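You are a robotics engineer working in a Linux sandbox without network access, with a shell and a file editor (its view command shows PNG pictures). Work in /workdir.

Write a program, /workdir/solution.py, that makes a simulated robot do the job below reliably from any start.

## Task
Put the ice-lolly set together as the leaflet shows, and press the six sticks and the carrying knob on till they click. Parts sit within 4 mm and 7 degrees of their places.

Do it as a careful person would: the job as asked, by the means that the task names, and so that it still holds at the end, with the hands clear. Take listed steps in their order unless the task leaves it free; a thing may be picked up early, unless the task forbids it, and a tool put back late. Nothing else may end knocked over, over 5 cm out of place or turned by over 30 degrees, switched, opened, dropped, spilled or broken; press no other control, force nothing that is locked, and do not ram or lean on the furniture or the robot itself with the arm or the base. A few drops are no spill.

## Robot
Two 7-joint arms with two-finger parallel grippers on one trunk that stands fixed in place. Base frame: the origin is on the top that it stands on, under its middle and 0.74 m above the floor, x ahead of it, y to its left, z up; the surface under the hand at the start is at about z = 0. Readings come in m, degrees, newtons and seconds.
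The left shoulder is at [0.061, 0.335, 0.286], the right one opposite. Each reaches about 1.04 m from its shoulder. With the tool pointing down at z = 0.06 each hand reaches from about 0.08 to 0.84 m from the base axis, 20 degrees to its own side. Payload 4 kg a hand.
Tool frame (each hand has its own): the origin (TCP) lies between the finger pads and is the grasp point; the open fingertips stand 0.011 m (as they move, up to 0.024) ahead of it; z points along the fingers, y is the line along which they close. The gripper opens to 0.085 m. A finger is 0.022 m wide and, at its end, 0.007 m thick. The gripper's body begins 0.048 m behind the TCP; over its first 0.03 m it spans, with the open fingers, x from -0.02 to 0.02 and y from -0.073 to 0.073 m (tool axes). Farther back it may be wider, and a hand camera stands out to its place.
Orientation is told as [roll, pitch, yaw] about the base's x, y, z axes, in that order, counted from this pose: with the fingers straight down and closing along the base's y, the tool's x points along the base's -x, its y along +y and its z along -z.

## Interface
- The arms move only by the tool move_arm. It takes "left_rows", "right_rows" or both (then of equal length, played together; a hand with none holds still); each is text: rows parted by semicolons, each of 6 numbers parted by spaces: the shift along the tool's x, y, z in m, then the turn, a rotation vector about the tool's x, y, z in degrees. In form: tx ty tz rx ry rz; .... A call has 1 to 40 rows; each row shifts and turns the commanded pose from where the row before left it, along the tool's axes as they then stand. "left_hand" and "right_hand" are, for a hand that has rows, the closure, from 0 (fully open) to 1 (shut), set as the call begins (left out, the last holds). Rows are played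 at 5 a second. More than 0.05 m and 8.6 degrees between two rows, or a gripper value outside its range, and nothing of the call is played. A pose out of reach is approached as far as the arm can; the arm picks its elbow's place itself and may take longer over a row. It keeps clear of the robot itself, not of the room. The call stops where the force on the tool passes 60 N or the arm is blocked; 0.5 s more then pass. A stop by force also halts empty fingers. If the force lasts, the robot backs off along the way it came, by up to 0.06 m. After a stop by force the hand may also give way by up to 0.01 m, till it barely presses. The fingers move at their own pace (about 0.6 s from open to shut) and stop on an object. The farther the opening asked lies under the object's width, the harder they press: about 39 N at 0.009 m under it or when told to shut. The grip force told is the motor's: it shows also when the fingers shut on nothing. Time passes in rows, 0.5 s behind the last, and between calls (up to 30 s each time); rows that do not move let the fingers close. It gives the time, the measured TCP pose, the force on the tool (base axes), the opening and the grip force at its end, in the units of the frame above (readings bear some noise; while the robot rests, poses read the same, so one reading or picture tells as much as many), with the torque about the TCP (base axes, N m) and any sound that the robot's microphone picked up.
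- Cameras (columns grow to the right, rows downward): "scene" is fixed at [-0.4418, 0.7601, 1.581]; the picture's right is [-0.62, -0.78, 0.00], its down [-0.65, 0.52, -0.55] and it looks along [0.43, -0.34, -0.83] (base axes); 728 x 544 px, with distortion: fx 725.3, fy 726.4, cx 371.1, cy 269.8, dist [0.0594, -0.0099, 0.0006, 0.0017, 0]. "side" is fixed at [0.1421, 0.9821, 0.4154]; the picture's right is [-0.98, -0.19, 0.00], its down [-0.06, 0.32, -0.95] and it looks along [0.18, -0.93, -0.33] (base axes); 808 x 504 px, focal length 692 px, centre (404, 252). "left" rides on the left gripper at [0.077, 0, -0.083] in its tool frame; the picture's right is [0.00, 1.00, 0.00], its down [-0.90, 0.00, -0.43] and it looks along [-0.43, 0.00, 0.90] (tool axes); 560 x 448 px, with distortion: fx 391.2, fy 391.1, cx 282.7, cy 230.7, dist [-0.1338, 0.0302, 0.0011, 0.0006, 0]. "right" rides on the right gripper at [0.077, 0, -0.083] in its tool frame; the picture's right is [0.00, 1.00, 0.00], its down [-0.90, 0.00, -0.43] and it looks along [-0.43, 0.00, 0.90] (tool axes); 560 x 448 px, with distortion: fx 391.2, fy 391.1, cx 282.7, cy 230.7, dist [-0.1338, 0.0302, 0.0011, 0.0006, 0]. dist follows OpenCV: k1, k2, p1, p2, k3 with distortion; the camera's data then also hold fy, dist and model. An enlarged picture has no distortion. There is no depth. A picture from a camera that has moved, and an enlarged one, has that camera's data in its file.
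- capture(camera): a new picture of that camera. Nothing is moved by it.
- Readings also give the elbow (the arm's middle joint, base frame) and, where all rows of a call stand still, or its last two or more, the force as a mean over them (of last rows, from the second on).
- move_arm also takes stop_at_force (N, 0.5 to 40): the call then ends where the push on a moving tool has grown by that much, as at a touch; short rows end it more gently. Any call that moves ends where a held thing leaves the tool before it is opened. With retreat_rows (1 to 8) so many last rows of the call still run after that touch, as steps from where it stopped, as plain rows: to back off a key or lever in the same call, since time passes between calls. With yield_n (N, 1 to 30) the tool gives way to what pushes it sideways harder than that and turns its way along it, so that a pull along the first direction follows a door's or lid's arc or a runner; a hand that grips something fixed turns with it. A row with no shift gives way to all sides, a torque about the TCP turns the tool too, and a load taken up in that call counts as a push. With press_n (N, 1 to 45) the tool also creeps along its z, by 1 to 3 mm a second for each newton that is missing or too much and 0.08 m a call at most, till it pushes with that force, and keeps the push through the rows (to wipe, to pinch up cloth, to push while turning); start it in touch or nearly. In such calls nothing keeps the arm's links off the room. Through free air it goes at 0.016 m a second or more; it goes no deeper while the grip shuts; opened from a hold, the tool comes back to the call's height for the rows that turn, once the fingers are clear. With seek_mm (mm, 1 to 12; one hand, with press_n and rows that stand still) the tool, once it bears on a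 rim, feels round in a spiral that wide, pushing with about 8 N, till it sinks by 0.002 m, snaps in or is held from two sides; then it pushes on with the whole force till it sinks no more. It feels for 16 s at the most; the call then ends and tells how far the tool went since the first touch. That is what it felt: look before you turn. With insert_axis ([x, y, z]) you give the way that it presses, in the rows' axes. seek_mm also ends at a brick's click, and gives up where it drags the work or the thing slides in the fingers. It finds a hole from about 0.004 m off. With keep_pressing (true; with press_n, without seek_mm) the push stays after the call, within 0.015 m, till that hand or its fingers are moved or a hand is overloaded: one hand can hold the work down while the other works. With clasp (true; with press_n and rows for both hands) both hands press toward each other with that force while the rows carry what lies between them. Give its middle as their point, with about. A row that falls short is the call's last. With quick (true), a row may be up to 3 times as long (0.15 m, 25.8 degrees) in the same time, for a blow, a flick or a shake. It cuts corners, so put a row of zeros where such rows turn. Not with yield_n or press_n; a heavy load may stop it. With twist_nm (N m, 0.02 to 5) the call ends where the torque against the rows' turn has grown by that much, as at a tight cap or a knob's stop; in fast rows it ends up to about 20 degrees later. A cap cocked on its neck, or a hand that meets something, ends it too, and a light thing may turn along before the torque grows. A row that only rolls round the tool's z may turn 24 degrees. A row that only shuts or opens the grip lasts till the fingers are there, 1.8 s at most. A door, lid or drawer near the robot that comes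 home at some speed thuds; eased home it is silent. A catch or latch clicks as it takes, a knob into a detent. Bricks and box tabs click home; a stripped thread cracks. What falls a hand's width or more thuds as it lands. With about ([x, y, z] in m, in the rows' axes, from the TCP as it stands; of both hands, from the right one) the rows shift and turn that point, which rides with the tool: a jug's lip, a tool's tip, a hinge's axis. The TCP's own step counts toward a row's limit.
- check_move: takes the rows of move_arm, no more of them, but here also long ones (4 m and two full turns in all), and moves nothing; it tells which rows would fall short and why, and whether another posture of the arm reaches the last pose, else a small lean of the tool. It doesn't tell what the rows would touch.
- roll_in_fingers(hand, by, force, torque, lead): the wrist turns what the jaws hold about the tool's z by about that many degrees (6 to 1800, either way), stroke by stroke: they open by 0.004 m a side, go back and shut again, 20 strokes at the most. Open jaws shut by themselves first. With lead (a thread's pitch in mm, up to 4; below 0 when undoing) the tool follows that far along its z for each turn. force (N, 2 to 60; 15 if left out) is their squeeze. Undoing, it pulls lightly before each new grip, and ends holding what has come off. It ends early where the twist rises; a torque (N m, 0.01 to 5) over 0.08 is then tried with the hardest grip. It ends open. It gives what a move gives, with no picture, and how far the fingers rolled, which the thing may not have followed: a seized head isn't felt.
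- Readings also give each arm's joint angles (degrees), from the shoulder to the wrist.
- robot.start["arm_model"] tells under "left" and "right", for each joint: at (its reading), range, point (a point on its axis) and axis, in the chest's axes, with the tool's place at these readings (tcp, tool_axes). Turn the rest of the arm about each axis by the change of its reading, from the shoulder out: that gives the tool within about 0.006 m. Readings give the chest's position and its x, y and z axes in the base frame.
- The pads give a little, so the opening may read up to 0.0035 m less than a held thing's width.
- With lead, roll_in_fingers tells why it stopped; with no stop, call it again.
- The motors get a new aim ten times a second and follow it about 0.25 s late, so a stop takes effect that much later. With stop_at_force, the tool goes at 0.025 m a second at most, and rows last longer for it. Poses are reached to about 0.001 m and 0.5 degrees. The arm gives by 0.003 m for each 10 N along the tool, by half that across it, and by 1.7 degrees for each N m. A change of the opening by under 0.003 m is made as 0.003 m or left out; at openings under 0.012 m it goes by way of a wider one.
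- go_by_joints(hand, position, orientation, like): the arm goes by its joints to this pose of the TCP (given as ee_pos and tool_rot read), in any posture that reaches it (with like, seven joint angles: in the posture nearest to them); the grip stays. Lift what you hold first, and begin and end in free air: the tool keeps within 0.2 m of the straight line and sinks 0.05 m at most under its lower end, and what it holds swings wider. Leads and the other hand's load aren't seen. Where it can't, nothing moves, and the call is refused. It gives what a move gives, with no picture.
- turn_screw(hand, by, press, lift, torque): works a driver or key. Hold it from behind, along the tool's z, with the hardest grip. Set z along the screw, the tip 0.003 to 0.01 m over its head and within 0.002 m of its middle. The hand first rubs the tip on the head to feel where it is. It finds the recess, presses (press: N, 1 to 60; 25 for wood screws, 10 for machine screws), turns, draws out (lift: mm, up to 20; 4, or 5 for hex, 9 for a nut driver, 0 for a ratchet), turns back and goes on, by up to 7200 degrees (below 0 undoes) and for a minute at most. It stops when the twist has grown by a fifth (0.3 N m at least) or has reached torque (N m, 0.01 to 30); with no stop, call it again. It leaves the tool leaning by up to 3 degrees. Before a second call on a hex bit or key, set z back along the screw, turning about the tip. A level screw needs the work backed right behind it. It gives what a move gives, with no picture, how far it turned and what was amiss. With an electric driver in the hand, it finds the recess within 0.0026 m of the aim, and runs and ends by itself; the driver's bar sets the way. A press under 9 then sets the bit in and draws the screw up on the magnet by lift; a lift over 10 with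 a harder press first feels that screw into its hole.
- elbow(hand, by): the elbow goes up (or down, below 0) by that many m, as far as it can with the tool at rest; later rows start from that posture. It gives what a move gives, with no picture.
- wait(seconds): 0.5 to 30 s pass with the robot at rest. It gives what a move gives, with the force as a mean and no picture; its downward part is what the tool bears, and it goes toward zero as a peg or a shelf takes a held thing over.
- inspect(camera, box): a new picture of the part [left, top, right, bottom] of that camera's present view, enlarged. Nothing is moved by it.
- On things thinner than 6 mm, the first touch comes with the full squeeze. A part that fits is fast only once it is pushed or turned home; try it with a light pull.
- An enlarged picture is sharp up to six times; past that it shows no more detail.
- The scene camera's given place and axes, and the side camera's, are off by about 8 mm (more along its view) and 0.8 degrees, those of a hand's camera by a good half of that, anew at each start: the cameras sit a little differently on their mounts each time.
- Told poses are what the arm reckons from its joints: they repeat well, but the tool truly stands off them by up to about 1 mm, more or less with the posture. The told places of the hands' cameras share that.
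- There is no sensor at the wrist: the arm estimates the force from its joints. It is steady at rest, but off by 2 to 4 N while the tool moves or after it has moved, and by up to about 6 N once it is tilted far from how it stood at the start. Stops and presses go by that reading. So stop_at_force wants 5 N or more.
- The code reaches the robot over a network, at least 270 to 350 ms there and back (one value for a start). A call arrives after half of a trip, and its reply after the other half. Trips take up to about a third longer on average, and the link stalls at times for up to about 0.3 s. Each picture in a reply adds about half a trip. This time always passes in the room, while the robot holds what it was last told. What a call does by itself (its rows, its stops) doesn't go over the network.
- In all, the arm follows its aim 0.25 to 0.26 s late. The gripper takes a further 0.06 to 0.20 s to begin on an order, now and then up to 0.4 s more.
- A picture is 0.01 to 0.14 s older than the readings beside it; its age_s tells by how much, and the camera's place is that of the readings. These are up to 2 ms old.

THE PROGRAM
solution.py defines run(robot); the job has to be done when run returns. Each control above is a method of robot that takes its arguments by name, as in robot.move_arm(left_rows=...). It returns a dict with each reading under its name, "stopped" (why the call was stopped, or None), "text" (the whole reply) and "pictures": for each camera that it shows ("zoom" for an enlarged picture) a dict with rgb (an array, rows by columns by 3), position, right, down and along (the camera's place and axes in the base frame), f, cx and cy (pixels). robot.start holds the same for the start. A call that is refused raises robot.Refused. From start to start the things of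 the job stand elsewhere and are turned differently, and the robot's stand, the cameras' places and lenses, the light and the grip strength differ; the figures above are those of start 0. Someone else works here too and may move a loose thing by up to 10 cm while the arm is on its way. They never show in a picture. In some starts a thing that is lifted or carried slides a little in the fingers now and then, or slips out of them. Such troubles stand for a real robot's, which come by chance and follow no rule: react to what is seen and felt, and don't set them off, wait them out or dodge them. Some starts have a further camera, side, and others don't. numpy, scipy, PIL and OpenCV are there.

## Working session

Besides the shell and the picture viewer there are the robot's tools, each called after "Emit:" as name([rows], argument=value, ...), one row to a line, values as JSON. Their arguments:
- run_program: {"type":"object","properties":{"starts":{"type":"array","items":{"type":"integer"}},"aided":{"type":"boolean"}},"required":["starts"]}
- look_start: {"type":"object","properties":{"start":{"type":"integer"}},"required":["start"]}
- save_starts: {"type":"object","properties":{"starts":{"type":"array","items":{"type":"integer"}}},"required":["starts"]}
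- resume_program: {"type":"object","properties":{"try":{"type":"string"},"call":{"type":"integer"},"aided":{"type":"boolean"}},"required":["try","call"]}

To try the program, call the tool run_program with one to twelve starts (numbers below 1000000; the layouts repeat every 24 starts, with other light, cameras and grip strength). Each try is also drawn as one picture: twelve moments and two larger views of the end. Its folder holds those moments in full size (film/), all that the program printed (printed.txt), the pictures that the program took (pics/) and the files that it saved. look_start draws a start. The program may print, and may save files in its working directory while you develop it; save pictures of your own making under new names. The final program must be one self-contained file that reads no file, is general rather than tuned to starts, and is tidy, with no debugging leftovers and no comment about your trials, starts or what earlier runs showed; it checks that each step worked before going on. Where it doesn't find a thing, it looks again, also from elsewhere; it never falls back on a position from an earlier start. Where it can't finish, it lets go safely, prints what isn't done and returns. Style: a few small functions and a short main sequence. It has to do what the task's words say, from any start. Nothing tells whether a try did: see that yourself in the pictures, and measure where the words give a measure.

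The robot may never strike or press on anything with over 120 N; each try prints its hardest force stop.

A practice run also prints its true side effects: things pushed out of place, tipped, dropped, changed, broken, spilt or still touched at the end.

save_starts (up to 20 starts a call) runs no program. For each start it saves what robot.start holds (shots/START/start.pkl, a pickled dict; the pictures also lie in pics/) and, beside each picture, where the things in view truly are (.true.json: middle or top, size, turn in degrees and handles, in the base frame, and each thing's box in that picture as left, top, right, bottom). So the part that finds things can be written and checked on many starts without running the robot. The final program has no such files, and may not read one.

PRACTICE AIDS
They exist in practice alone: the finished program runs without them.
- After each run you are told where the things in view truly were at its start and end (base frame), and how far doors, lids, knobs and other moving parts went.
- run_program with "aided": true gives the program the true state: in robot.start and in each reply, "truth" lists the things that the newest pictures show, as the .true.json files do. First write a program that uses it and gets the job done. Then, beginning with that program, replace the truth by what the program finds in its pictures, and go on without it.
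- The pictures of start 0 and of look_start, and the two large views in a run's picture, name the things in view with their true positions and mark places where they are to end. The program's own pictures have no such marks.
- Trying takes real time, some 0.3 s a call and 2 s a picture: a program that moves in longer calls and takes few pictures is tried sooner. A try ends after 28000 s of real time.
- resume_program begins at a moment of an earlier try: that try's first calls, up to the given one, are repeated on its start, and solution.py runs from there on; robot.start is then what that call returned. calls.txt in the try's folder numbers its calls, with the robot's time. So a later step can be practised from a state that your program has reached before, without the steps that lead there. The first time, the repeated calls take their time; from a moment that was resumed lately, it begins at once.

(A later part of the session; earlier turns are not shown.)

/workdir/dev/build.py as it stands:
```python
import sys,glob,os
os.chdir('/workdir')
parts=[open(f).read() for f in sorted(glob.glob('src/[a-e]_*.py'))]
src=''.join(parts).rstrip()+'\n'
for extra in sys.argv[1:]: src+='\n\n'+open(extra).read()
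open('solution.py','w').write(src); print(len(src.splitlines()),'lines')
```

Emit:
run_program(starts=[24,25,26,27,28,29,30,31,32,33,34,35])

```text
start 24: the program ran to its end; ended at 1458 s after 616 calls; force stops 0; side effects: none; picture: runs/014_start24/film.png
truly, at the start (base frame, m): lolly stand middle [0.335, 0.07, 0.049], turned -90.0 degrees; lolly rack middle [0.227, 0.37, 0.037], turned -104.0 degrees; pink lolly mould middle [0.446, 0.134, 0.043], turned 64.0 degrees; pink lolly mould middle [0.217, 0.154, 0.043], turned -117.0 degrees; pink lolly mould middle [0.576, 0.358, 0.043], turned 156.0 degrees; yellow lolly mould middle [0.368, 0.337, 0.051], turned -95.0 degrees; yellow lolly mould middle [0.428, 0.467, 0.043], turned -130.0 degrees; yellow lolly mould middle [0.45, 0.018, 0.043], turned 105.0 degrees; white lolly stick middle [0.375, -0.2, 0.055], turned -90.0 degrees; white lolly stick middle [0.164, 0.036, 0.015], turned -143.0 degrees; white lolly stick middle [0.232, -0.094, 0.015], turned 82.0 degrees; green lolly stick middle [0.513, -0.326, 0.015], turned -14.0 degrees; green lolly stick middle [0.533, -0.213, 0.015], turned 15.0 degrees; green lolly stick middle [0.206, -0.196, 0.015], turned 90.0 degrees; carrying knob middle [0.311, -0.125, 0.061], turned -90.0 degrees; leaflet middle [0.6, 0.07, 0.133], turned -90.0 degrees
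truly, at the end (base frame, m): lolly stand middle [0.335, 0.07, 0.049], turned -90.0 degrees; lolly rack middle [0.336, 0.071, 0.104], turned -90.0 degrees; pink lolly mould middle [0.446, 0.134, 0.043], turned 64.0 degrees; pink lolly mould middle [0.217, 0.154, 0.043], turned -117.0 degrees; pink lolly mould middle [0.576, 0.358, 0.043], turned 156.0 degrees; yellow lolly mould middle [0.375, 0.071, 0.064], turned -90.0 degrees; yellow lolly mould middle [0.375, 0.136, 0.064], turned 90.0 degrees; yellow lolly mould middle [0.375, 0.004, 0.064], turned 91.0 degrees; white lolly stick middle [0.375, -0.2, 0.055], turned -90.0 degrees; white lolly stick middle [0.164, 0.036, 0.015], turned -143.0 degrees; white lolly stick middle [0.232, -0.094, 0.015], turned 82.0 degrees; green lolly stick middle [0.513, -0.326, 0.015], turned -14.0 degrees; green lolly stick middle [0.533, -0.213, 0.015], turned 15.0 degrees; green lolly stick middle [0.206, -0.196, 0.015], turned 90.0 degrees; carrying knob middle [0.311, -0.125, 0.061], turned -90.0 degrees; mould block middle [0.399, 0.335, 0.018], turned -95.0 degrees
302 injected drop
398 the yellow mould is not where it was
507 the right hand did not get hold of the yellow mould
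525 the yellow mould is not where it was
628 the yellow mould is not where it was
722 the yellow mould is not where it was
833 the right hand did not get hold of the yellow mould
852 the yellow mould is not where it was
946 the yellow mould is not where it was
1049 the yellow mould is not where it was
1150 the yellow mould is not where it was
1249 the yellow mould is not where it was
1339 the yellow mould is not where it was
1445 the yellow mould is not where it was
1458 Not done: yellow mould, pink mould, pink mould, pink mould, green stick, green stick, green stick, white stick, white stick, white stick, knob
real 2767

start 25: the program ran to its end; ended at 959 s after 445 calls; force stops 0; side effects: lolly stick yellow3 is still touched; picture: runs/014_start25/film.png
truly, at the start (base frame, m): lolly stand middle [0.285, 0.07, 0.049], turned -90.0 degrees; lolly rack middle [0.187, 0.378, 0.037], turned -88.0 degrees; pink lolly mould middle [0.126, 0.193, 0.043], turned 151.0 degrees; pink lolly mould middle [0.324, 0.265, 0.051], turned -90.0 degrees; pink lolly mould middle [0.142, 0.1, 0.043], turned -13.0 degrees; yellow lolly mould middle [0.514, 0.331, 0.043], turned -115.0 degrees; yellow lolly mould middle [0.406, 0.164, 0.043], turned 37.0 degrees; yellow lolly mould middle [0.374, 0.493, 0.043], turned 115.0 degrees; white lolly stick middle [0.325, -0.2, 0.055], turned -90.0 degrees; white lolly stick middle [0.145, -0.094, 0.015], turned -86.0 degrees; white lolly stick middle [0.425, -0.363, 0.015], turned -173.0 degrees; green lolly stick middle [0.176, -0.018, 0.015], turned -120.0 degrees; green lolly stick middle [0.126, -0.165, 0.015], turned -176.0 degrees; green lolly stick middle [0.205, -0.321, 0.015], turned 37.0 degrees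; carrying knob middle [0.261, -0.125, 0.061], turned -90.0 degrees; stick block middle [0.328, -0.2, 0.031], turned -90.0 degrees
truly, at the end (base frame, m): lolly stand middle [0.285, 0.07, 0.049], turned -90.0 degrees; lolly rack middle [0.286, 0.07, 0.104], turned -90.0 degrees; pink lolly mould middle [0.246, 0.005, 0.064], turned 90.0 degrees; pink lolly mould middle [0.246, 0.07, 0.064], turned -90.0 degrees; pink lolly mould middle [0.245, 0.136, 0.064], turned -90.0 degrees; yellow lolly mould middle [0.326, 0.005, 0.064], turned -90.0 degrees; yellow lolly mould middle [0.326, 0.136, 0.064], turned -90.0 degrees; yellow lolly mould middle [0.326, 0.07, 0.064], turned 91.0 degrees; white lolly stick middle [0.325, -0.2, 0.055], turned -90.0 degrees; white lolly stick middle [0.145, -0.094, 0.015], turned -86.0 degrees; white lolly stick middle [0.425, -0.363, 0.015], turned -173.0 degrees; green lolly stick middle [0.326, 0.07, 0.101], turned 90.0 degrees; green lolly stick middle [0.126, -0.165, 0.015], turned -176.0 degrees; green lolly stick middle [0.205, -0.321, 0.09], turned 38.0 degrees; carrying knob middle [0.261, -0.125, 0.061], turned -90.0 degrees; stick block middle [0.328, -0.2, 0.031], turned -90.0 degrees
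217 injected drop
463 injected drop
642 injected drop
913 the left arm has no clear way
915 the left arm has no clear way
918 the left arm has no clear way
920 the left arm has no clear way
923 the left arm has no clear way
925 the left arm has no clear way
928 the left arm has no clear way
931 the left arm has no clear way
933 the left arm has no clear way
936 the left arm has no clear way
939 the left arm has no clear way
941 the left arm has no clear way
944 the left arm has no clear way
947 the left arm has no clear way
949 the left arm has no clear way
954 the left arm has no clear way
958 the left arm has no clear way
958 Not done: green stick, green stick, white stick, white stick, white stick, knob
real 2028

start 26: the program ran to its end; ended at 1525 s after 700 calls; force stops 0; side effects: none; picture: runs/014_start26/film.png
truly, at the start (base frame, m): lolly stand middle [0.335, 0.07, 0.049], turned -90.0 degrees; lolly rack middle [0.226, 0.376, 0.037], turned -84.0 degrees; pink lolly mould middle [0.494, 0.357, 0.043], turned -31.0 degrees; pink lolly mould middle [0.374, 0.265, 0.051], turned -90.0 degrees; pink lolly mould middle [0.436, 0.34, 0.051], turned -90.0 degrees; yellow lolly mould middle [0.221, 0.148, 0.043], turned 148.0 degrees; yellow lolly mould middle [0.405, 0.523, 0.043], turned 5.0 degrees; yellow lolly mould middle [0.449, 0.169, 0.043], turned -102.0 degrees; white lolly stick middle [0.375, -0.2, 0.055], turned -90.0 degrees; white lolly stick middle [0.256, -0.223, 0.015], turned -106.0 degrees; white lolly stick middle [0.501, -0.356, 0.015], turned 30.0 degrees; green lolly stick middle [0.215, -0.045, 0.015], turned 179.0 degrees; green lolly stick middle [0.37, -0.392, 0.015], turned 94.0 degrees; green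 lolly stick middle [0.605, -0.243, 0.015], turned 56.0 degrees; carrying knob middle [0.311, -0.125, 0.061], turned -90.0 degrees; stick block middle [0.378, -0.2, 0.031], turned -90.0 degrees
truly, at the end (base frame, m): lolly stand middle [0.329, 0.059, 0.049], turned -94.0 degrees; lolly rack middle [0.328, 0.06, 0.104], turned -94.0 degrees; pink lolly mould middle [0.494, 0.357, 0.043], turned -31.0 degrees; pink lolly mould middle [0.374, 0.265, 0.051], turned -90.0 degrees; pink lolly mould middle [0.436, 0.34, 0.051], turned -90.0 degrees; yellow lolly mould middle [0.351, 0.57, 0.025], turned -90.0 degrees; yellow lolly mould middle [0.368, 0.058, 0.064], turned -93.0 degrees; yellow lolly mould middle [0.406, 0.57, 0.024], turned -92.0 degrees; white lolly stick middle [0.375, -0.201, 0.055], turned -90.0 degrees; white lolly stick middle [0.256, -0.223, 0.015], turned -106.0 degrees; white lolly stick middle [0.501, -0.356, 0.015], turned 30.0 degrees; green lolly stick middle [0.215, -0.045, 0.015], turned 179.0 degrees; green lolly stick middle [0.37, -0.392, 0.015], turned 94.0 degrees; carrying knob middle [0.311, -0.126, 0.061], turned -90.0 degrees; mould block middle [0.405, 0.34, 0.018], turned -90.0 degrees; rack board middle [0.226, 0.376, 0.009], turned -84.0 degrees
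232 injected drop
335 the left hand did not get hold of the yellow mould
359 the left hand did not get hold of the yellow mould
375 the yellow mould is not where it was
507 the yellow mould did not go home in its seat
531 the yellow mould did not go home in its seat
560 the left hand did not get hold of the yellow mould
590 the left hand did not get hold of the yellow mould
610 the yellow mould lies otherwise than it seemed
625 the yellow mould lies otherwise than it seemed
641 the yellow mould is not where it was
808 the yellow mould is not where it was
911 the rack is not where it was
957 the rack is not where it was
1025 the yellow mould is not where it was
1118 the yellow mould lies otherwise than it seemed
1138 the yellow mould is not where it was
1236 the yellow mould lies otherwise than it seemed
1258 the yellow mould lies otherwise than it seemed
1282 the yellow mould is not where it was
1378 the yellow mould lies otherwise than it seemed
1397 the yellow mould lies otherwise than it seemed
1426 the left hand did not get hold of the yellow mould
1444 the yellow mould lies otherwise than it seemed
1502 the right hand did not get hold of the yellow mould
1524 Not done: yellow mould, pink mould, pink mould, pink mould, green stick, green stick, green stick, white stick, white stick, white stick, knob
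real 2961

start 27: the program ran to its end; ended at 940 s after 469 calls; force stops 0; side effects: none; picture: runs/014_start27/film.png
truly, at the start (base frame, m): lolly stand middle [0.335, 0.07, 0.049], turned -90.0 degrees; lolly rack middle [0.22, 0.335, 0.037], turned -92.0 degrees; pink lolly mould middle [0.337, 0.514, 0.043], turned 115.0 degrees; pink lolly mould middle [0.516, 0.348, 0.043], turned -44.0 degrees; pink lolly mould middle [0.139, 0.112, 0.043], turned -21.0 degrees; yellow lolly mould middle [0.469, 0.163, 0.043], turned 9.0 degrees; yellow lolly mould middle [0.482, 0.44, 0.043], turned -1.0 degrees; yellow lolly mould middle [0.436, 0.265, 0.051], turned -90.0 degrees; white lolly stick middle [0.375, -0.2, 0.055], turned -90.0 degrees; white lolly stick middle [0.206, -0.133, 0.015], turned -116.0 degrees; white lolly stick middle [0.388, -0.338, 0.015], turned 62.0 degrees; green lolly stick middle [0.151, 0.019, 0.015], turned 179.0 degrees; green lolly stick middle [0.222, -0.253, 0.015], turned 61.0 degrees; green lolly stick middle [0.462, 0.002, 0.015], turned -110.0 degrees; carrying knob middle [0.311, -0.125, 0.061], turned -90.0 degrees; stick block middle [0.378, -0.2, 0.031], turned -90.0 degrees
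truly, at the end (base frame, m): lolly stand middle [0.329, 0.07, 0.049], turned -88.0 degrees; lolly rack middle [0.404, 0.092, 0.034], turned 0.0 degrees; pink lolly mould middle [0.337, 0.514, 0.043], turned 115.0 degrees; pink lolly mould middle [0.532, 0.356, 0.012], turned -43.0 degrees; pink lolly mould middle [0.139, 0.112, 0.043], turned -21.0 degrees; yellow lolly mould middle [0.572, -0.263, 0.097], turned -180.0 degrees; yellow lolly mould middle [0.572, -0.263, 0.043], turned -180.0 degrees; yellow lolly mould middle [0.409, 0.126, 0.044], turned 3.0 degrees; white lolly stick middle [0.375, -0.2, 0.055], turned -90.0 degrees; white lolly stick middle [0.206, -0.133, 0.015], turned -116.0 degrees; white lolly stick middle [0.388, -0.338, 0.015], turned 62.0 degrees; green lolly stick middle [0.151, 0.019, 0.015], turned 179.0 degrees; green lolly stick middle [0.222, -0.253, 0.015], turned 61.0 degrees; green lolly stick middle [0.462, 0.002, 0.015], turned -110.0 degrees; carrying knob middle [0.311, -0.125, 0.061], turned -90.0 degrees; stick block middle [0.378, -0.2, 0.031], turned -90.0 degrees
252 injected drop
344 the yellow mould is not where it was
433 the yellow mould lies otherwise than it seemed
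485 the yellow mould did not go home in its seat
502 the rack is not where it was
542 the rack is not where it was
599 the left hand did not get hold of the yellow mould
625 the left hand did not get hold of the yellow mould
662 the rack is not where it was
722 the left hand did not get hold of the yellow mould
740 the left hand did not get hold of the yellow mould
758 the left hand did not get hold of the yellow mould
794 injected drop
928 the rack is not where it was
940 Not done: yellow mould, yellow mould, pink mould, pink mould, pink mould, green stick, green stick, green stick, white stick, white stick, white stick, knob
real 2138

start 28: the program ran to its end; ended at 1394 s after 649 calls; force stops 0; side effects: none; picture: runs/014_start28/film.png
truly, at the start (base frame, m): lolly stand middle [0.332, 0.036, 0.049], turned -87.0 degrees; lolly rack middle [0.228, 0.306, 0.037], turned -96.0 degrees; pink lolly mould middle [0.428, 0.448, 0.043], turned -128.0 degrees; pink lolly mould middle [0.364, 0.236, 0.051], turned -88.0 degrees; pink lolly mould middle [0.535, 0.311, 0.043], turned 44.0 degrees; yellow lolly mould middle [0.456, 0.082, 0.043], turned -90.0 degrees; yellow lolly mould middle [0.624, 0.341, 0.043], turned -74.0 degrees; yellow lolly mould middle [0.222, -0.017, 0.043], turned 74.0 degrees; white lolly stick middle [0.375, -0.25, 0.055], turned -90.0 degrees; white lolly stick middle [0.55, -0.252, 0.015], turned -175.0 degrees; white lolly stick middle [0.148, -0.131, 0.015], turned -47.0 degrees; green lolly stick middle [0.462, -0.04, 0.015], turned -36.0 degrees; green lolly stick middle [0.322, -0.354, 0.015], turned -140.0 degrees; green lolly stick middle [0.471, -0.411, 0.015], turned 67.0 degrees; carrying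 knob middle [0.311, -0.175, 0.061], turned -90.0 degrees; stick block middle [0.378, -0.25, 0.031], turned -90.0 degrees
truly, at the end (base frame, m): lolly stand middle [0.355, 0.044, 0.049], turned -97.0 degrees; lolly rack middle [0.355, 0.044, 0.104], turned -97.0 degrees; pink lolly mould middle [0.314, 0.049, 0.064], turned -98.0 degrees; pink lolly mould middle [0.544, 0.4, 0.025], turned -131.0 degrees; pink lolly mould middle [0.504, 0.438, 0.024], turned -133.0 degrees; yellow lolly mould middle [0.394, 0.039, 0.064], turned -97.0 degrees; yellow lolly mould middle [0.403, 0.105, 0.064], turned -101.0 degrees; yellow lolly mould middle [0.385, -0.026, 0.064], turned 83.0 degrees; white lolly stick middle [0.375, -0.25, 0.055], turned -90.0 degrees; white lolly stick middle [0.55, -0.252, 0.015], turned -175.0 degrees; white lolly stick middle [0.148, -0.131, 0.015], turned -47.0 degrees; green lolly stick middle [0.462, -0.04, 0.015], turned -36.0 degrees; green lolly stick middle [0.322, -0.354, 0.015], turned -140.0 degrees; green lolly stick middle [0.471, -0.411, 0.015], turned 67.0 degrees; carrying knob middle [0.311, -0.175, 0.061], turned -90.0 degrees; stick block middle [0.378, -0.25, 0.031], turned -90.0 degrees
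347 injected drop
498 injected drop
620 the pink mould did not go home in its seat
641 the pink mould did not go home in its seat
750 the rack is not where it was
829 the pink mould does not sit in its place
888 no pink mould was found
1004 the pink mould is not where it was
1104 the pink mould is not where it was
1197 the pink mould is not where it was
1328 the pink mould did not go home in its seat
1329 the pink mould cannot be set in as it is held
1348 the pink mould lies otherwise than it seemed
1367 the left hand did not get hold of the pink mould
1387 the left hand did not get hold of the pink mould
1394 Not done: pink mould, pink mould, green stick, green stick, green stick, white stick, white stick, white stick, knob
real 3069

start 29: the program ran to its end; ended at 1439 s after 634 calls; force stops 0; side effects: none; picture: runs/014_start29/film.png
truly, at the start (base frame, m): lolly stand middle [0.335, 0.07, 0.049], turned -90.0 degrees; lolly rack middle [0.23, 0.341, 0.037], turned -103.0 degrees; pink lolly mould middle [0.625, 0.394, 0.043], turned -143.0 degrees; pink lolly mould middle [0.366, 0.26, 0.051], turned -99.0 degrees; pink lolly mould middle [0.522, 0.322, 0.043], turned 80.0 degrees; yellow lolly mould middle [0.457, 0.145, 0.043], turned 102.0 degrees; yellow lolly mould middle [0.331, 0.545, 0.043], turned 47.0 degrees; yellow lolly mould middle [0.473, 0.539, 0.043], turned -36.0 degrees; white lolly stick middle [0.375, -0.2, 0.055], turned -90.0 degrees; white lolly stick middle [0.338, -0.386, 0.015], turned -112.0 degrees; white lolly stick middle [0.551, -0.272, 0.015], turned -40.0 degrees; green lolly stick middle [0.141, 0.01, 0.015], turned 45.0 degrees; green lolly stick middle [0.267, -0.218, 0.015], turned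 10.0 degrees; green lolly stick middle [0.455, 0.052, 0.015], turned 165.0 degrees; carrying knob middle [0.311, -0.125, 0.061], turned -90.0 degrees; mould block middle [0.409, 0.329, 0.018], turned -99.0 degrees
truly, at the end (base frame, m): lolly stand middle [0.335, 0.07, 0.049], turned -90.0 degrees; lolly rack middle [0.335, 0.07, 0.104], turned -90.0 degrees; pink lolly mould middle [0.625, 0.394, 0.043], turned -143.0 degrees; pink lolly mould middle [0.366, 0.26, 0.051], turned -99.0 degrees; pink lolly mould middle [0.522, 0.322, 0.043], turned 80.0 degrees; yellow lolly mould middle [0.376, 0.07, 0.064], turned 91.0 degrees; yellow lolly mould middle [0.374, 0.137, 0.064], turned -90.0 degrees; yellow lolly mould middle [0.375, 0.004, 0.064], turned 91.0 degrees; white lolly stick middle [0.375, -0.2, 0.055], turned -90.0 degrees; white lolly stick middle [0.338, -0.386, 0.015], turned -112.0 degrees; white lolly stick middle [0.551, -0.272, 0.015], turned -40.0 degrees; green lolly stick middle [0.141, 0.01, 0.015], turned 45.0 degrees; green lolly stick middle [0.267, -0.218, 0.015], turned 10.0 degrees; green lolly stick middle [0.571, 0.49, 0.015], turned -90.0 degrees; carrying knob middle [0.311, -0.125, 0.061], turned -90.0 degrees; mould block middle [0.409, 0.329, 0.018], turned -99.0 degrees
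320 injected drop
428 injected drop
531 the right hand did not get hold of the yellow mould
549 the yellow mould is not where it was
649 the yellow mould is not where it was
744 the yellow mould is not where it was
836 the yellow mould is not where it was
930 the yellow mould is not where it was
1018 the yellow mould is not where it was
1113 the yellow mould is not where it was
1203 the yellow mould is not where it was
1306 the yellow mould is not where it was
1411 the right hand did not get hold of the yellow mould
1427 the yellow mould is not where it was
1439 Not done: yellow mould, pink mould, pink mould, pink mould, green stick, green stick, green stick, white stick, white stick, white stick, knob
real 2860

start 30: the program ran to its end; ended at 2018 s after 934 calls; force stops 0; side effects: none; picture: runs/014_start30/film.png
truly, at the start (base frame, m): lolly stand middle [0.335, 0.07, 0.049], turned -90.0 degrees; lolly rack middle [0.216, 0.363, 0.037], turned -101.0 degrees; pink lolly mould middle [0.386, 0.502, 0.043], turned 76.0 degrees; pink lolly mould middle [0.608, 0.347, 0.043], turned -82.0 degrees; pink lolly mould middle [0.44, 0.145, 0.043], turned -106.0 degrees; yellow lolly mould middle [0.308, 0.275, 0.012], turned 139.0 degrees; yellow lolly mould middle [0.549, 0.479, 0.043], turned 5.0 degrees; yellow lolly mould middle [0.497, 0.373, 0.043], turned -176.0 degrees; white lolly stick middle [0.348, -0.206, 0.055], turned -92.0 degrees; white lolly stick middle [0.428, -0.351, 0.015], turned -121.0 degrees; white lolly stick middle [0.433, -0.051, 0.012], turned -99.0 degrees; green lolly stick middle [0.2, 0.173, 0.015], turned 111.0 degrees; green lolly stick middle [0.503, -0.164, 0.015], turned -147.0 degrees; green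 lolly stick middle [0.604, -0.256, 0.015], turned 173.0 degrees; carrying knob middle [0.286, -0.129, 0.061], turned -92.0 degrees; mould block middle [0.405, 0.34, 0.018], turned -90.0 degrees
truly, at the end (base frame, m): lolly stand middle [0.336, 0.07, 0.049], turned -90.0 degrees; lolly rack middle [0.337, 0.07, 0.104], turned -90.0 degrees; pink lolly mould middle [0.297, 0.137, 0.064], turned -91.0 degrees; pink lolly mould middle [0.297, 0.004, 0.064], turned 89.0 degrees; pink lolly mould middle [0.297, 0.07, 0.064], turned -90.0 degrees; yellow lolly mould middle [0.377, 0.004, 0.064], turned -91.0 degrees; yellow lolly mould middle [0.377, 0.137, 0.064], turned -90.0 degrees; yellow lolly mould middle [0.377, 0.071, 0.064], turned 90.0 degrees; white lolly stick middle [0.297, 0.138, 0.1], turned -89.0 degrees; white lolly stick middle [0.297, 0.004, 0.1], turned 90.0 degrees; white lolly stick middle [0.297, 0.07, 0.1], turned 90.0 degrees; green lolly stick middle [0.377, 0.136, 0.101], turned 90.0 degrees; green lolly stick middle [0.377, 0.004, 0.101], turned 90.0 degrees; green lolly stick middle [0.377, 0.069, 0.101], turned 90.0 degrees; carrying knob middle [0.337, 0.07, 0.142], turned -31.0 degrees; mould block middle [0.405, 0.34, 0.018], turned -90.0 degrees
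131 the leaflet was not found
560 injected drop
650 the pink mould is not where it was
739 the pink mould is not where it was
899 injected drop
1442 injected drop
1495 no white stick was found
1576 no white stick can be taken hold of
1710 the white stick has to be laid down in the open first
1756 the white stick is not where it was
1854 the white stick has to be laid down in the open first
1887 the white stick lies otherwise than it seemed
2018 The set is put together.
real 3628

start 31: the program ran to its end; ended at 469 s after 149 calls; force stops 0; side effects: lolly mould yellow1 is still touched; picture: runs/014_start31/film.png
truly, at the start (base frame, m): lolly stand middle [0.351, 0.072, 0.049], turned -87.0 degrees; lolly rack middle [0.24, 0.349, 0.037], turned -108.0 degrees; pink lolly mould middle [0.378, 0.413, 0.051], turned -90.0 degrees; pink lolly mould middle [0.548, 0.486, 0.043], turned -159.0 degrees; pink lolly mould middle [0.44, 0.339, 0.051], turned -90.0 degrees; yellow lolly mould middle [0.586, 0.35, 0.043], turned -101.0 degrees; yellow lolly mould middle [0.466, 0.506, 0.043], turned -51.0 degrees; yellow lolly mould middle [0.139, 0.122, 0.043], turned -161.0 degrees; white lolly stick middle [0.375, -0.2, 0.055], turned -90.0 degrees; white lolly stick middle [0.288, -0.338, 0.015], turned 53.0 degrees; white lolly stick middle [0.206, -0.181, 0.015], turned 65.0 degrees; green lolly stick middle [0.126, 0.016, 0.015], turned -85.0 degrees; green lolly stick middle [0.45, -0.394, 0.015], turned 69.0 degrees; green lolly stick middle [0.579, -0.208, 0.015], turned -173.0 degrees; carrying knob middle [0.311, -0.125, 0.061], turned -90.0 degrees; stick block middle [0.378, -0.2, 0.031], turned -90.0 degrees
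truly, at the end (base frame, m): lolly stand middle [0.351, 0.072, 0.049], turned -87.0 degrees; lolly rack middle [0.35, 0.072, 0.104], turned -86.0 degrees; pink lolly mould middle [0.378, 0.413, 0.051], turned -90.0 degrees; pink lolly mould middle [0.548, 0.486, 0.043], turned -159.0 degrees; pink lolly mould middle [0.44, 0.339, 0.051], turned -90.0 degrees; yellow lolly mould middle [0.386, 0.141, 0.064], turned -87.0 degrees; yellow lolly mould middle [0.391, 0.074, 0.064], turned -87.0 degrees; yellow lolly mould middle [0.139, 0.122, 0.043], turned -161.0 degrees; white lolly stick middle [0.375, -0.2, 0.055], turned -90.0 degrees; white lolly stick middle [0.288, -0.338, 0.015], turned 53.0 degrees; white lolly stick middle [0.206, -0.181, 0.015], turned 65.0 degrees; green lolly stick middle [0.126, 0.016, 0.015], turned -85.0 degrees; green lolly stick middle [0.45, -0.394, 0.015], turned 69.0 degrees; carrying knob middle [0.311, -0.125, 0.061], turned -90.0 degrees; leaflet middle [0.597, 0.082, 0.133], turned -92.0 degrees; mould block middle [0.409, 0.338, 0.018], turned -90.0 degrees
283 injected drop
284 the left arm has no clear way
292 the left arm has no clear way
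300 the left arm has no clear way
313 the left arm has no clear way
322 the left arm has no clear way
332 the left arm has no clear way
346 the left arm has no clear way
357 the left arm has no clear way
366 the left arm has no clear way
382 the left arm has no clear way
393 the left arm has no clear way
404 the left arm has no clear way
425 the left arm has no clear way
434 the left arm has no clear way
448 the left arm has no clear way
469 the left arm has no clear way
469 Not done: yellow mould, yellow mould, pink mould, pink mould, pink mould, green stick, green stick, green stick, white stick, white stick, white stick, knob
real 1409

start 32: the program ran to its end; ended at 1840 s after 853 calls; force stops 0; side effects: none; picture: runs/014_start32/film.png
truly, at the start (base frame, m): lolly stand middle [0.335, 0.07, 0.049], turned -90.0 degrees; lolly rack middle [0.239, 0.375, 0.037], turned -92.0 degrees; pink lolly mould middle [0.381, 0.416, 0.051], turned -87.0 degrees; pink lolly mould middle [0.388, 0.266, 0.051], turned -87.0 degrees; pink lolly mould middle [0.184, 0.133, 0.043], turned 84.0 degrees; yellow lolly mould middle [0.454, 0.151, 0.043], turned -64.0 degrees; yellow lolly mould middle [0.404, 0.554, 0.043], turned -41.0 degrees; yellow lolly mould middle [0.546, 0.417, 0.043], turned -111.0 degrees; white lolly stick middle [0.375, -0.2, 0.055], turned -90.0 degrees; white lolly stick middle [0.167, -0.002, 0.015], turned -65.0 degrees; white lolly stick middle [0.15, -0.117, 0.015], turned 20.0 degrees; green lolly stick middle [0.185, -0.263, 0.015], turned -58.0 degrees; green lolly stick middle [0.581, -0.22, 0.015], turned 146.0 degrees; green lolly stick middle [0.568, -0.328, 0.015], turned -72.0 degrees; carrying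 knob middle [0.311, -0.125, 0.061], turned -90.0 degrees; leaflet middle [0.594, 0.082, 0.133], turned -91.0 degrees
truly, at the end (base frame, m): lolly stand middle [0.318, 0.072, 0.049], turned -96.0 degrees; lolly rack middle [0.317, 0.072, 0.104], turned -96.0 degrees; pink lolly mould middle [0.284, 0.141, 0.064], turned 83.0 degrees; pink lolly mould middle [0.278, 0.076, 0.064], turned -96.0 degrees; pink lolly mould middle [0.271, 0.011, 0.064], turned -96.0 degrees; yellow lolly mould middle [0.364, 0.134, 0.064], turned -97.0 degrees; yellow lolly mould middle [0.21, -0.421, 0.013], turned -125.0 degrees; yellow lolly mould middle [0.357, 0.067, 0.064], turned -96.0 degrees; white lolly stick middle [0.375, -0.2, 0.055], turned -90.0 degrees; white lolly stick middle [0.167, -0.002, 0.015], turned -65.0 degrees; white lolly stick middle [0.15, -0.117, 0.015], turned 20.0 degrees; green lolly stick middle [0.249, -0.45, 0.013], turned 55.0 degrees; green lolly stick middle [0.364, 0.133, 0.101], turned 83.0 degrees; green lolly stick middle [0.357, 0.067, 0.101], turned 85.0 degrees; carrying knob middle [0.311, -0.125, 0.061], turned -90.0 degrees; rack board middle [0.239, 0.375, 0.009], turned -92.0 degrees
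181 injected drop
526 injected drop
916 injected drop
1027 the rack is not where it was
1078 the rack is not where it was
1124 the green stick is not where it was
1173 no green stick was found
1250 no green stick was found
1324 no green stick was found
1396 no green stick was found
1474 no green stick was found
1548 no green stick was found
1619 no green stick was found
1695 no green stick was found
1813 the right hand did not get hold of the green stick
1832 the green stick is not where it was
1840 Not done: green stick, white stick, white stick, white stick, knob
real 3293

start 33: the program ran to its end; ended at 1327 s after 621 calls; force stops 0; side effects: none; picture: runs/014_start33/film.png
truly, at the start (base frame, m): lolly stand middle [0.357, 0.023, 0.049], turned -104.0 degrees; lolly rack middle [0.23, 0.325, 0.037], turned -85.0 degrees; pink lolly mould middle [0.374, 0.365, 0.051], turned -90.0 degrees; pink lolly mould middle [0.532, 0.332, 0.043], turned -143.0 degrees; pink lolly mould middle [0.436, 0.29, 0.051], turned -90.0 degrees; yellow lolly mould middle [0.466, 0.42, 0.043], turned -148.0 degrees; yellow lolly mould middle [0.345, 0.484, 0.043], turned 89.0 degrees; yellow lolly mould middle [0.436, 0.215, 0.051], turned -90.0 degrees; white lolly stick middle [0.375, -0.25, 0.055], turned -90.0 degrees; white lolly stick middle [0.437, -0.175, 0.055], turned -90.0 degrees; white lolly stick middle [0.467, -0.431, 0.015], turned 83.0 degrees; green lolly stick middle [0.238, -0.318, 0.014], turned -120.0 degrees; green lolly stick middle [0.195, -0.237, 0.015], turned -139.0 degrees; green lolly stick middle [0.272, -0.312, 0.015], turned -51.0 degrees; carrying knob middle [0.311, -0.175, 0.061], turned -90.0 degrees; mould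 block middle [0.405, 0.29, 0.018], turned -90.0 degrees
truly, at the end (base frame, m): lolly stand middle [0.351, 0.056, 0.049], turned -97.0 degrees; lolly rack middle [0.351, 0.056, 0.104], turned -97.0 degrees; pink lolly mould middle [0.311, 0.062, 0.064], turned -98.0 degrees; pink lolly mould middle [0.319, 0.128, 0.064], turned 82.0 degrees; pink lolly mould middle [0.303, -0.003, 0.064], turned -98.0 degrees; yellow lolly mould middle [0.399, 0.117, 0.064], turned 85.0 degrees; yellow lolly mould middle [0.391, 0.051, 0.064], turned 85.0 degrees; yellow lolly mould middle [0.383, -0.014, 0.064], turned -98.0 degrees; white lolly stick middle [0.375, -0.25, 0.055], turned -90.0 degrees; white lolly stick middle [0.437, -0.175, 0.055], turned -90.0 degrees; white lolly stick middle [0.467, -0.431, 0.015], turned 83.0 degrees; green lolly stick middle [0.399, 0.116, 0.101], turned 83.0 degrees; green lolly stick middle [0.391, 0.052, 0.101], turned 85.0 degrees; green lolly stick middle [0.175, 0.527, 0.026], turned 180.0 degrees; carrying knob middle [0.311, -0.175, 0.061], turned -90.0 degrees; stick block middle [0.378, -0.25, 0.031], turned -90.0 degrees
185 go_by_joints was refused: it found no way there; nothing moved
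203 go_by_joints was refused: it found no way there; nothing moved
221 go_by_joints was refused: it found no way there; nothing moved
636 the left arm has no clear way
728 injected drop
828 the left hand did not get hold of the green stick
849 the right hand did not get hold of the green stick
871 the right hand did not get hold of the green stick
892 the left hand did not get hold of the green stick
918 the left hand did not get hold of the green stick
944 the left hand did not get hold of the green stick
964 the right hand did not get hold of the green stick
997 injected drop
1146 the rack is not where it was
1187 the rack is not where it was
1310 the green stick has to be laid down in the open first
1318 injected drop
1327 Not done: green stick, green stick, white stick, white stick, white stick, knob
real 2607

start 34: the program ran to its end; ended at 1488 s after 640 calls; force stops 0; side effects: none; picture: runs/014_start34/film.png
truly, at the start (base frame, m): lolly stand middle [0.343, 0.036, 0.049], turned -87.0 degrees; lolly rack middle [0.221, 0.327, 0.037], turned -106.0 degrees; pink lolly mould middle [0.606, 0.313, 0.043], turned 67.0 degrees; pink lolly mould middle [0.374, 0.215, 0.051], turned -90.0 degrees; pink lolly mould middle [0.39, 0.472, 0.043], turned 149.0 degrees; yellow lolly mould middle [0.506, 0.256, 0.043], turned 133.0 degrees; yellow lolly mould middle [0.45, 0.079, 0.043], turned -74.0 degrees; yellow lolly mould middle [0.206, 0.092, 0.043], turned 102.0 degrees; white lolly stick middle [0.362, -0.24, 0.055], turned -89.0 degrees; white lolly stick middle [0.177, -0.21, 0.015], turned 10.0 degrees; white lolly stick middle [0.42, -0.397, 0.015], turned 67.0 degrees; green lolly stick middle [0.39, -0.458, 0.015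], turned -80.0 degrees; green lolly stick middle [0.168, -0.059, 0.015], turned 107.0 degrees; green lolly stick middle [0.505, -0.324, 0.015], turned -117.0 degrees; carrying knob middle [0.297, -0.166, 0.061], turned -89.0 degrees; mould block middle [0.405, 0.29, 0.018], turned -90.0 degrees
truly, at the end (base frame, m): lolly stand middle [0.34, 0.037, 0.049], turned -87.0 degrees; lolly rack middle [0.34, 0.036, 0.104], turned -87.0 degrees; pink lolly mould middle [0.606, 0.313, 0.043], turned 67.0 degrees; pink lolly mould middle [0.374, 0.215, 0.051], turned -90.0 degrees; pink lolly mould middle [0.39, 0.472, 0.043], turned 149.0 degrees; yellow lolly mould middle [0.379, 0.037, 0.064], turned 94.0 degrees; yellow lolly mould middle [0.364, 0.072, 0.022], turned -89.0 degrees; yellow lolly mould middle [0.376, 0.106, 0.064], turned 91.0 degrees; white lolly stick middle [0.362, -0.24, 0.055], turned -89.0 degrees; white lolly stick middle [0.177, -0.21, 0.015], turned 10.0 degrees; white lolly stick middle [0.42, -0.397, 0.015], turned 67.0 degrees; green lolly stick middle [0.39, -0.458, 0.015], turned -80.0 degrees; green lolly stick middle [0.168, -0.059, 0.015], turned 107.0 degrees; green lolly stick middle [0.505, -0.324, 0.015], turned -117.0 degrees; carrying knob middle [0.297, -0.166, 0.061], turned -89.0 degrees; stick block middle [0.364, -0.24, 0.031], turned -89.0 degrees
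228 injected drop
346 the yellow mould did not go home in its seat
370 the yellow mould lies otherwise than it seemed
418 no yellow mould can be taken hold of
518 the yellow mould is not where it was
617 the yellow mould is not where it was
672 no yellow mould can be taken hold of
790 the yellow mould lies otherwise than it seemed
807 the yellow mould is not where it was
903 the yellow mould is not where it was
1002 the yellow mould is not where it was
1057 no yellow mould was found
1182 the yellow mould is not where it was
1238 no yellow mould can be taken hold of
1376 the right hand did not get hold of the yellow mould
1387 no yellow mould can be taken hold of
1477 the yellow mould is not where it was
1488 Not done: yellow mould, pink mould, pink mould, pink mould, green stick, green stick, green stick, white stick, white stick, white stick, knob
real 2943

start 35: the program ran to its end; ended at 982 s after 360 calls; force stops 0; side effects: lolly stick yellow1 is still touched; picture: runs/014_start35/film.png
truly, at the start (base frame, m): lolly stand middle [0.285, 0.07, 0.049], turned -90.0 degrees; lolly rack middle [0.184, 0.365, 0.037], turned -89.0 degrees; pink lolly mould middle [0.404, 0.146, 0.043], turned 44.0 degrees; pink lolly mould middle [0.176, 0.141, 0.043], turned -102.0 degrees; pink lolly mould middle [0.453, 0.33, 0.043], turned 134.0 degrees; yellow lolly mould middle [0.523, 0.382, 0.043], turned -7.0 degrees; yellow lolly mould middle [0.293, 0.602, 0.021], turned -68.0 degrees; yellow lolly mould middle [0.281, 0.493, 0.012], turned 172.0 degrees; white lolly stick middle [0.313, -0.195, 0.055], turned -90.0 degrees; white lolly stick middle [0.189, -0.29, 0.015], turned -159.0 degrees; white lolly stick middle [0.414, -0.361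, 0.015], turned -92.0 degrees; green lolly stick middle [0.146, 0.013, 0.015], turned 30.0 degrees; green lolly stick middle [0.446, -0.238, 0.015], turned -3.0 degrees; green lolly stick middle [0.421, 0.009, 0.015], turned 145.0 degrees; carrying knob middle [0.249, -0.12, 0.061], turned -90.0 degrees; stick block middle [0.316, -0.195, 0.031], turned -90.0 degrees
truly, at the end (base frame, m): lolly stand middle [0.285, 0.07, 0.049], turned -90.0 degrees; lolly rack middle [0.285, 0.071, 0.104], turned -90.0 degrees; pink lolly mould middle [0.245, 0.137, 0.064], turned -90.0 degrees; pink lolly mould middle [0.245, 0.004, 0.064], turned -90.0 degrees; pink lolly mould middle [0.245, 0.07, 0.064], turned 91.0 degrees; yellow lolly mould middle [0.326, 0.071, 0.064], turned -90.0 degrees; yellow lolly mould middle [0.325, 0.137, 0.064], turned 90.0 degrees; yellow lolly mould middle [0.324, 0.005, 0.064], turned 90.0 degrees; white lolly stick middle [0.313, -0.195, 0.055], turned -90.0 degrees; white lolly stick middle [0.189, -0.29, 0.015], turned -159.0 degrees; white lolly stick middle [0.414, -0.361, 0.015], turned -92.0 degrees; green lolly stick middle [0.146, 0.012, 0.09], turned 31.0 degrees; green lolly stick middle [0.446, -0.238, 0.015], turned -3.0 degrees; green lolly stick middle [0.326, 0.072, 0.101], turned 91.0 degrees; carrying knob middle [0.249, -0.12, 0.061], turned -90.0 degrees; stick block middle [0.316, -0.195, 0.031], turned -90.0 degrees
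511 injected drop
738 the left arm has no clear way
755 the left arm has no clear way
772 the left arm has no clear way
788 the left arm has no clear way
798 the left arm has no clear way
813 the left arm has no clear way
829 the left arm has no clear way
843 the left arm has no clear way
860 the left arm has no clear way
876 the left arm has no clear way
890 the left arm has no clear way
907 the left arm has no clear way
922 the left arm has no clear way
934 the left arm has no clear way
952 the left arm has no clear way
967 the left arm has no clear way
982 the left arm has no clear way
982 Not done: green stick, green stick, white stick, white stick, white stick, knob
real 2389
```

```bash
cd /workdir; python3 dev/build.py >/dev/null; grep -c leant runs/014_*/log.txt | tr '\n' ' '; echo; for s in 24 25 26 27 28 29 30 31 32 33 34 35; do echo "== $s"; grep -h INJECT runs/014_start$s/log.txt | cut -c1-90; done; grep -h "best\|fallen\|plan_pick" runs/014_start24/log.txt | awk '$2>300 && $2<650' | cut -c1-190
```

```text
runs/014_start24/log.txt:0 runs/014_start25/log.txt:0 runs/014_start26/log.txt:0 runs/014_start27/log.txt:0 runs/014_start28/log.txt:0 runs/014_start29/log.txt:0 runs/014_start30/log.txt:0 runs/014_start31/log.txt:0 runs/014_start32/log.txt:3 runs/014_start33/log.txt:0 runs/014_start34/log.txt:0 runs/014_start35/log.txt:0 
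== 24
140   297 INJECT yellow mould 374.8 5.1 115.6 -0.0 0.1 89.9
== 25
 93   213 INJECT rack 186.3 377.0 115.1 -0.0 0.2 92.2
210   459 INJECT yellow mould 515.2 330.2 149.9 -0.1 -0.1 65.3
296   637 INJECT pink mould 142.1 98.6 74.8 0.1 0.1 -12.5
== 26
100   227 INJECT yellow mould 376.9 69.4 115.1 0.1 -0.1 90.0
== 27
120   247 INJECT yellow mould 374.7 134.3 105.6 -0.1 -0.1 90.1
398   790 INJECT yellow mould 549.8 399.3 148.9 0.9 4.8 -55.1
== 28
164   343 INJECT pink mould 364.1 235.5 82.6 -0.1 -0.1 91.8
232   494 INJECT pink mould 286.5 98.9 150.2 0.0 -0.0 -87.4
== 29
155   315 INJECT yellow mould 473.0 539.5 150.6 -0.2 0.8 144.4
204   424 INJECT yellow mould 375.4 3.4 105.2 0.0 -0.2 -89.7
== 30
278   556 INJECT pink mould 295.6 135.6 150.3 0.0 0.0 -89.8
423   895 INJECT pink mould 295.6 3.5 149.7 -0.0 0.1 -90.0
678  1438 INJECT white stick 269.3 -140.9 176.2 60.3 -7.8 -141.2
== 31
128   278 INJECT yellow mould 386.0 141.2 20.7 0.0 0.1 93.5
== 32
 75   176 INJECT rack 239.5 375.4 151.1 -0.1 0.4 88.1
249   521 INJECT pink mould 183.8 132.7 73.3 0.5 -0.6 84.0
433   912 INJECT green stick 376.5 3.5 204.0 -0.1 -0.3 90.2
== 33
329   724 INJECT green stick 414.0 75.8 171.4 0.2 0.3 75.4
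460   993 INJECT green stick 413.6 76.5 172.9 0.0 -0.1 75.8
614  1313 INJECT green stick 410.1 529.9 169.8 0.1 -0.2 179.1
== 34
101   224 INJECT yellow mould 449.4 78.3 114.8 0.0 -0.0 105.7
== 35
239   506 INJECT pink mould 177.5 141.0 74.9 0.0 -0.3 78.1
176   356 fallen_fits 30.9s 34
176   356 best yellow mould v150 ['0.39 399.6 -4.1 166.4 -161.8 -6.7 90.3']
176   356 plan_picking 0.4s ('40', 'yellow mould', '399.6 -4.1 166.4 -161.8 -6.7 90.3', 'left', 38.48, 52.48, '380.6 -1.5 143.8 8.1 -33.5 -4.2')
215   455 fallen_fits 37.6s 35
215   455 best yellow mould v189 ['0.47 402.5 35.0 157.3 158.9 -28.0 -91.4']
215   455 plan_picking 1.4s ('28', 'yellow mould', '402.5 35.0 157.3 158.9 -28.0 -91.4', 'right', 21.400000000000002, 35.400000000000006, '392.4 13.0 141.1 -19.9 21.1 -109.1')
231   514 plan_picking 1.4s ('30', 'yellow mould', '399.6 38.1 157.5 159.3 -27.5 -88.5', 'right', 21.400000000000002, 35.400000000000006, '390.7 15.7 141.0 19.8 -21.7 74.0')
270   582 fallen_fits 19.8s 26
270   582 best yellow mould v244 ['0.37 390.2 29.3 170.3 170.3 -19.1 -92.5']
270   582 plan_picking 0.1s ('35', 'yellow mould', '390.2 29.3 170.3 170.3 -19.1 -92.5', 'right', 21.400000000000002, 35.400000000000006, '384.8 9.6 149.5 10.8 -32.2 78.5')
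```

```bash
cd /workdir; dev/L 14 32 905 1030 150 | grep -v "refit.* sup 0.[3-9].* d .*at" | grep -v "go_by_joints\|  [LR] 1 _hand=0 " | head -40; grep -h leant runs/014_start32/log.txt | cut -c1-200
```

```text
431   906  .  L 1  329.7 510.4 269.9 w66.4 F -1.2 -3.2 -3.5 
433   912 INJECT green stick 376.5 3.5 204.0 -0.1 -0.3 90.2
434   914  .  R 1 _hand=0.78 376.0 3.2 236.6 w18.8 F -2.5 0.7 0.8 
435   915  .  R 3  376.1 3.2 236.5 w18.8 F -2.7 0.6 0.4 
436   916  .  R 1 _hand=0.99 376.0 3.2 236.5 w0.0 F -2.4 0.6 0.5 
436   916 PRINT injected drop
437   918  . wait R 1 conds=0.5 376.0 3.2 236.5 w0.0 F -2.7 0.6 0.8 
440   924  .  R 1  330.4 -409.9 269.3 w0.0 F 0.9 0.7 0.2 
456   948  .  R 1  329.9 -410.6 270.2 w84.8 F 0.0 -0.7 1.6 
469   968 refit green stick v443 sup 0.19 NONE at 382.9 -32.8 144.2 171.5 19.2 -87.5
469   968 refit green stick v443 sup 0.17 NONE at 377.0 -30.0 133.7 178.8 22.6 -86.6
469   968 fallen_fits 34.4s 24
469   968 best green stick v443 ['0.44 376.4 -27.1 128.7 -0.6 -34.6 89.4']
469   968 plan_picking 1.2s ('17', 'green stick', '376.4 -27.1 128.7 -0.6 -34.6 89.4', 'right', 9.4, 23.4, '375.9 -39.9 163.1 0.5 4.6 -90.9')
472  1002  .  L 1  329.8 510.2 270.1 w85.3 F -0.2 -2.1 -0.7 
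475  1008  .  R 1 _hand=0.43 375.4 -47.0 247.8 w48.9 F -0.4 -0.9 -0.3 
477  1010  .  R 2 _hand=0.72 375.4 -43.2 197.4 w23.9 F -0.4 0.1 -0.4 
478  1012  .  R 1 force=9 375.5 -41.2 162.9 w23.9 F -1.5 0.8 -0.2 
479  1014  .  R 1 _hand=0.99 375.6 -41.2 163.3 w9.9 F -1.2 1.3 0.0 
480  1016  .  R 5  375.8 -41.0 238.3 w9.9 F -0.7 -2.2 -2.3 
484  1027  .  R 1  376.6 -4.4 209.2 w9.9 F 0.1 0.4 -1.4 
485  1027 check_hold 1.6s 12.0 0.1 36.8 -0.0 -32.1 -179.7
485  1027 refit rack v485 sup 0.05 NONE at 336.0 69.8 84.5 0.0 0.0 -89.9
485  1027 PRINT the rack is not where it was
486  1030  . wait R 1 conds=0.5 376.3 -4.3 209.4 w9.9 F 1.1 0.2 -1.2 
840  1810  .  R 1 force=9 245.5 -444.2 65.6 w23.2 F 0.7 -0.1 -0.6 q [-57,26,-33,142,36,24,-40] ey-484 the right upper arm leant on something, up to 55 N | hardest press of base, trunk or arm so far: 5
841  1811  .  R 1 _hand=0.72 245.5 -444.2 65.6 w23.2 F 0.8 -0.3 -0.4 q [-57,26,-33,142,36,24,-40] ey-484 the right upper arm leant on something, up to 5 N | hardest press of base, trunk or arm so far:
842  1813  .  R 3  269.5 -438.7 112.6 w23.2 F 1.2 -0.9 1.6 q [-44,28,-35,125,26,55,-45] ey-470 the right upper arm leant on something, up to 7 N | hardest press of base, trunk or arm so far: 51 N | st
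```

```bash
cd /workdir; dev/L 14 33 165 204 150 | cut -c1-150 | tail -14; dev/L 14 33 780 850 150 | grep -v "refit.* sup 0.[3-9].* d .*at" | grep -v "go_by_joints" | tail -16; dev/L 14 25 905 913 | tail -5;  dev/L 14 35 715 738 | tail -4; dev/L 14 33 625 637 | tail -4
```

```text
 76   177  . go_by_joints L 1  365.1 19.6 150.5 w19.5 F -2.2 0.5 -2.9 
 77   178  .  L 1  365.4 21.3 150.3 w19.5 F -2.3 -0.3 -2.6 
 78   182  . go_by_joints R 1  379.9 -323.9 267.4 w85.1 F 0.3 -1.0 0.2 
 79   185  . go_by_joints R 1  398.6 -214.3 259.1 w85.1 F -0.4 -1.5 -0.8 
 80   185 PRINT go_by_joints was refused: it found no way there; nothing moved
 81   187  . wait R 1 conds=0.5 398.6 -214.6 259.3 w85.1 F -0.5 -1.5 -0.8 
 82   190  . go_by_joints R 1  379.6 -324.3 267.2 w85.1 F -0.3 0.0 1.1 
 83   193  . go_by_joints R 1  330.0 -410.2 270.2 w85.1 F 0.1 -1.0 0.1 
 84   194  .  R 1  330.2 -409.9 270.0 w85.1 F 0.7 -1.3 0.7 
 85   195  . go_by_joints L 1  365.1 20.2 150.2 w19.5 F -1.7 -0.1 -2.8 
 86   196  .  L 1  365.1 20.3 150.2 w19.5 F -1.7 -0.1 -2.9 
 87   200  . go_by_joints R 1  379.9 -324.1 266.9 w85.1 F -0.8 -0.3 -0.7 
 88   203  . go_by_joints R 1  398.0 -214.2 260.0 w85.1 F 0.1 -1.0 0.0 
 89   203 PRINT go_by_joints was refused: it found no way there; nothing moved
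365   780 plan_picking 2.6s ('65', 'green stick', '413.2 75.1 107.2 15.9 0.8 74.8', 'left', 9.4, 23.4, '421.9 73.1 138.5 15.9 0.8 74.8')
369   822  .  L 1 _hand=0.43 444.7 68.1 220.3 w49.3 F -1.1 -1.2 -1.9 
371   824  .  L 2 _hand=0.72 429.4 73.9 172.9 w24.0 F -2.4 -1.3 -1.4 
372   825  .  L 1 force=9 428.3 73.4 167.1 w24.0 F -2.3 -1.6 0.5 stopped in row 1 (left hand): the force on the tool changed by as much as was asked; 
373   826  .  L 1 _hand=0.72 428.4 73.4 167.2 w24.0 F -2.4 -1.9 0.2 
374   828  .  L 2  443.6 67.7 219.8 w24.0 F -2.5 -1.0 -2.4 
374   828 PRINT the left hand did not get hold of the green stick
375   829  . wait R 1 conds=0.5 330.8 -409.3 269.9 w84.8 F -0.2 -1.1 -0.7 
378   835  .  L 1  330.2 509.6 269.6 w24.0 F 1.5 -0.6 -2.0 
378   835 plan_picking 1.3s ('66', 'green stick', '412.1 75.9 107.3 15.0 0.1 78.8', 'right', 9.4, 23.4, '422.1 74.0 145.4 -15.0 -0.1 -101.2')
381   843  .  R 1 _hand=0.43 443.7 69.7 228.0 w48.6 F 0.1 -1.0 0.4 
383   845  .  R 2 _hand=0.72 433.8 71.5 178.7 w24.0 F 1.5 -0.8 0.7 
384   847  .  R 1 force=9 429.9 71.8 167.0 w24.0 F 0.5 -0.3 2.0 stopped in row 1 (right hand): the force on the tool changed by as much as was asked; 
385   848  .  R 1 _hand=0.72 430.1 71.8 167.1 w24.0 F 0.4 -0.1 1.8 
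386   849  .  R 3  443.8 69.7 227.5 w24.0 F -0.3 -0.3 -0.7 
386   849 PRINT the right hand did not get hold of the green stick
425   909  .  L 1 force=9 208.9 -326.9 23.3 w63.3 F -0.1 0.5 -0.8 
426   911  .  L 1 _hand=0.99 208.9 -327.1 23.8 w48.4 F -0.1 0.3 -0.8 
427   913  .  L 5  208.6 -326.6 98.5 w48.4 F -2.0 -0.6 -2.3 
427   913 plan_handover 0.3s ('258.2 -1.2 228.9 72.0 50.8 129.0', 9.4)
427   913 PRINT the left arm has no clear way
341   736  .  L 1 _hand=0.99 134.5 33.6 38.1 w8.8 F 1.0 0.0 0.5 
342   738  .  L 5  134.2 33.3 113.5 w8.8 F 0.8 0.7 -0.4 
342   738 plan_handover 0.3s ('253.2 23.1 207.3 58.6 45.5 111.0', 9.4)
342   738 PRINT the left arm has no clear way
294   632  . go_by_joints R 1  432.5 -233.6 252.3 w52.8 F 0.0 0.8 -0.4 
295   635  . go_by_joints R 1  329.5 -410.1 269.8 w52.8 F 0.7 -0.9 0.6 
296   636  .  R 1  330.1 -409.7 269.6 w52.8 F 0.3 -0.8 0.3 
296   636 PRINT the left arm has no clear way
```

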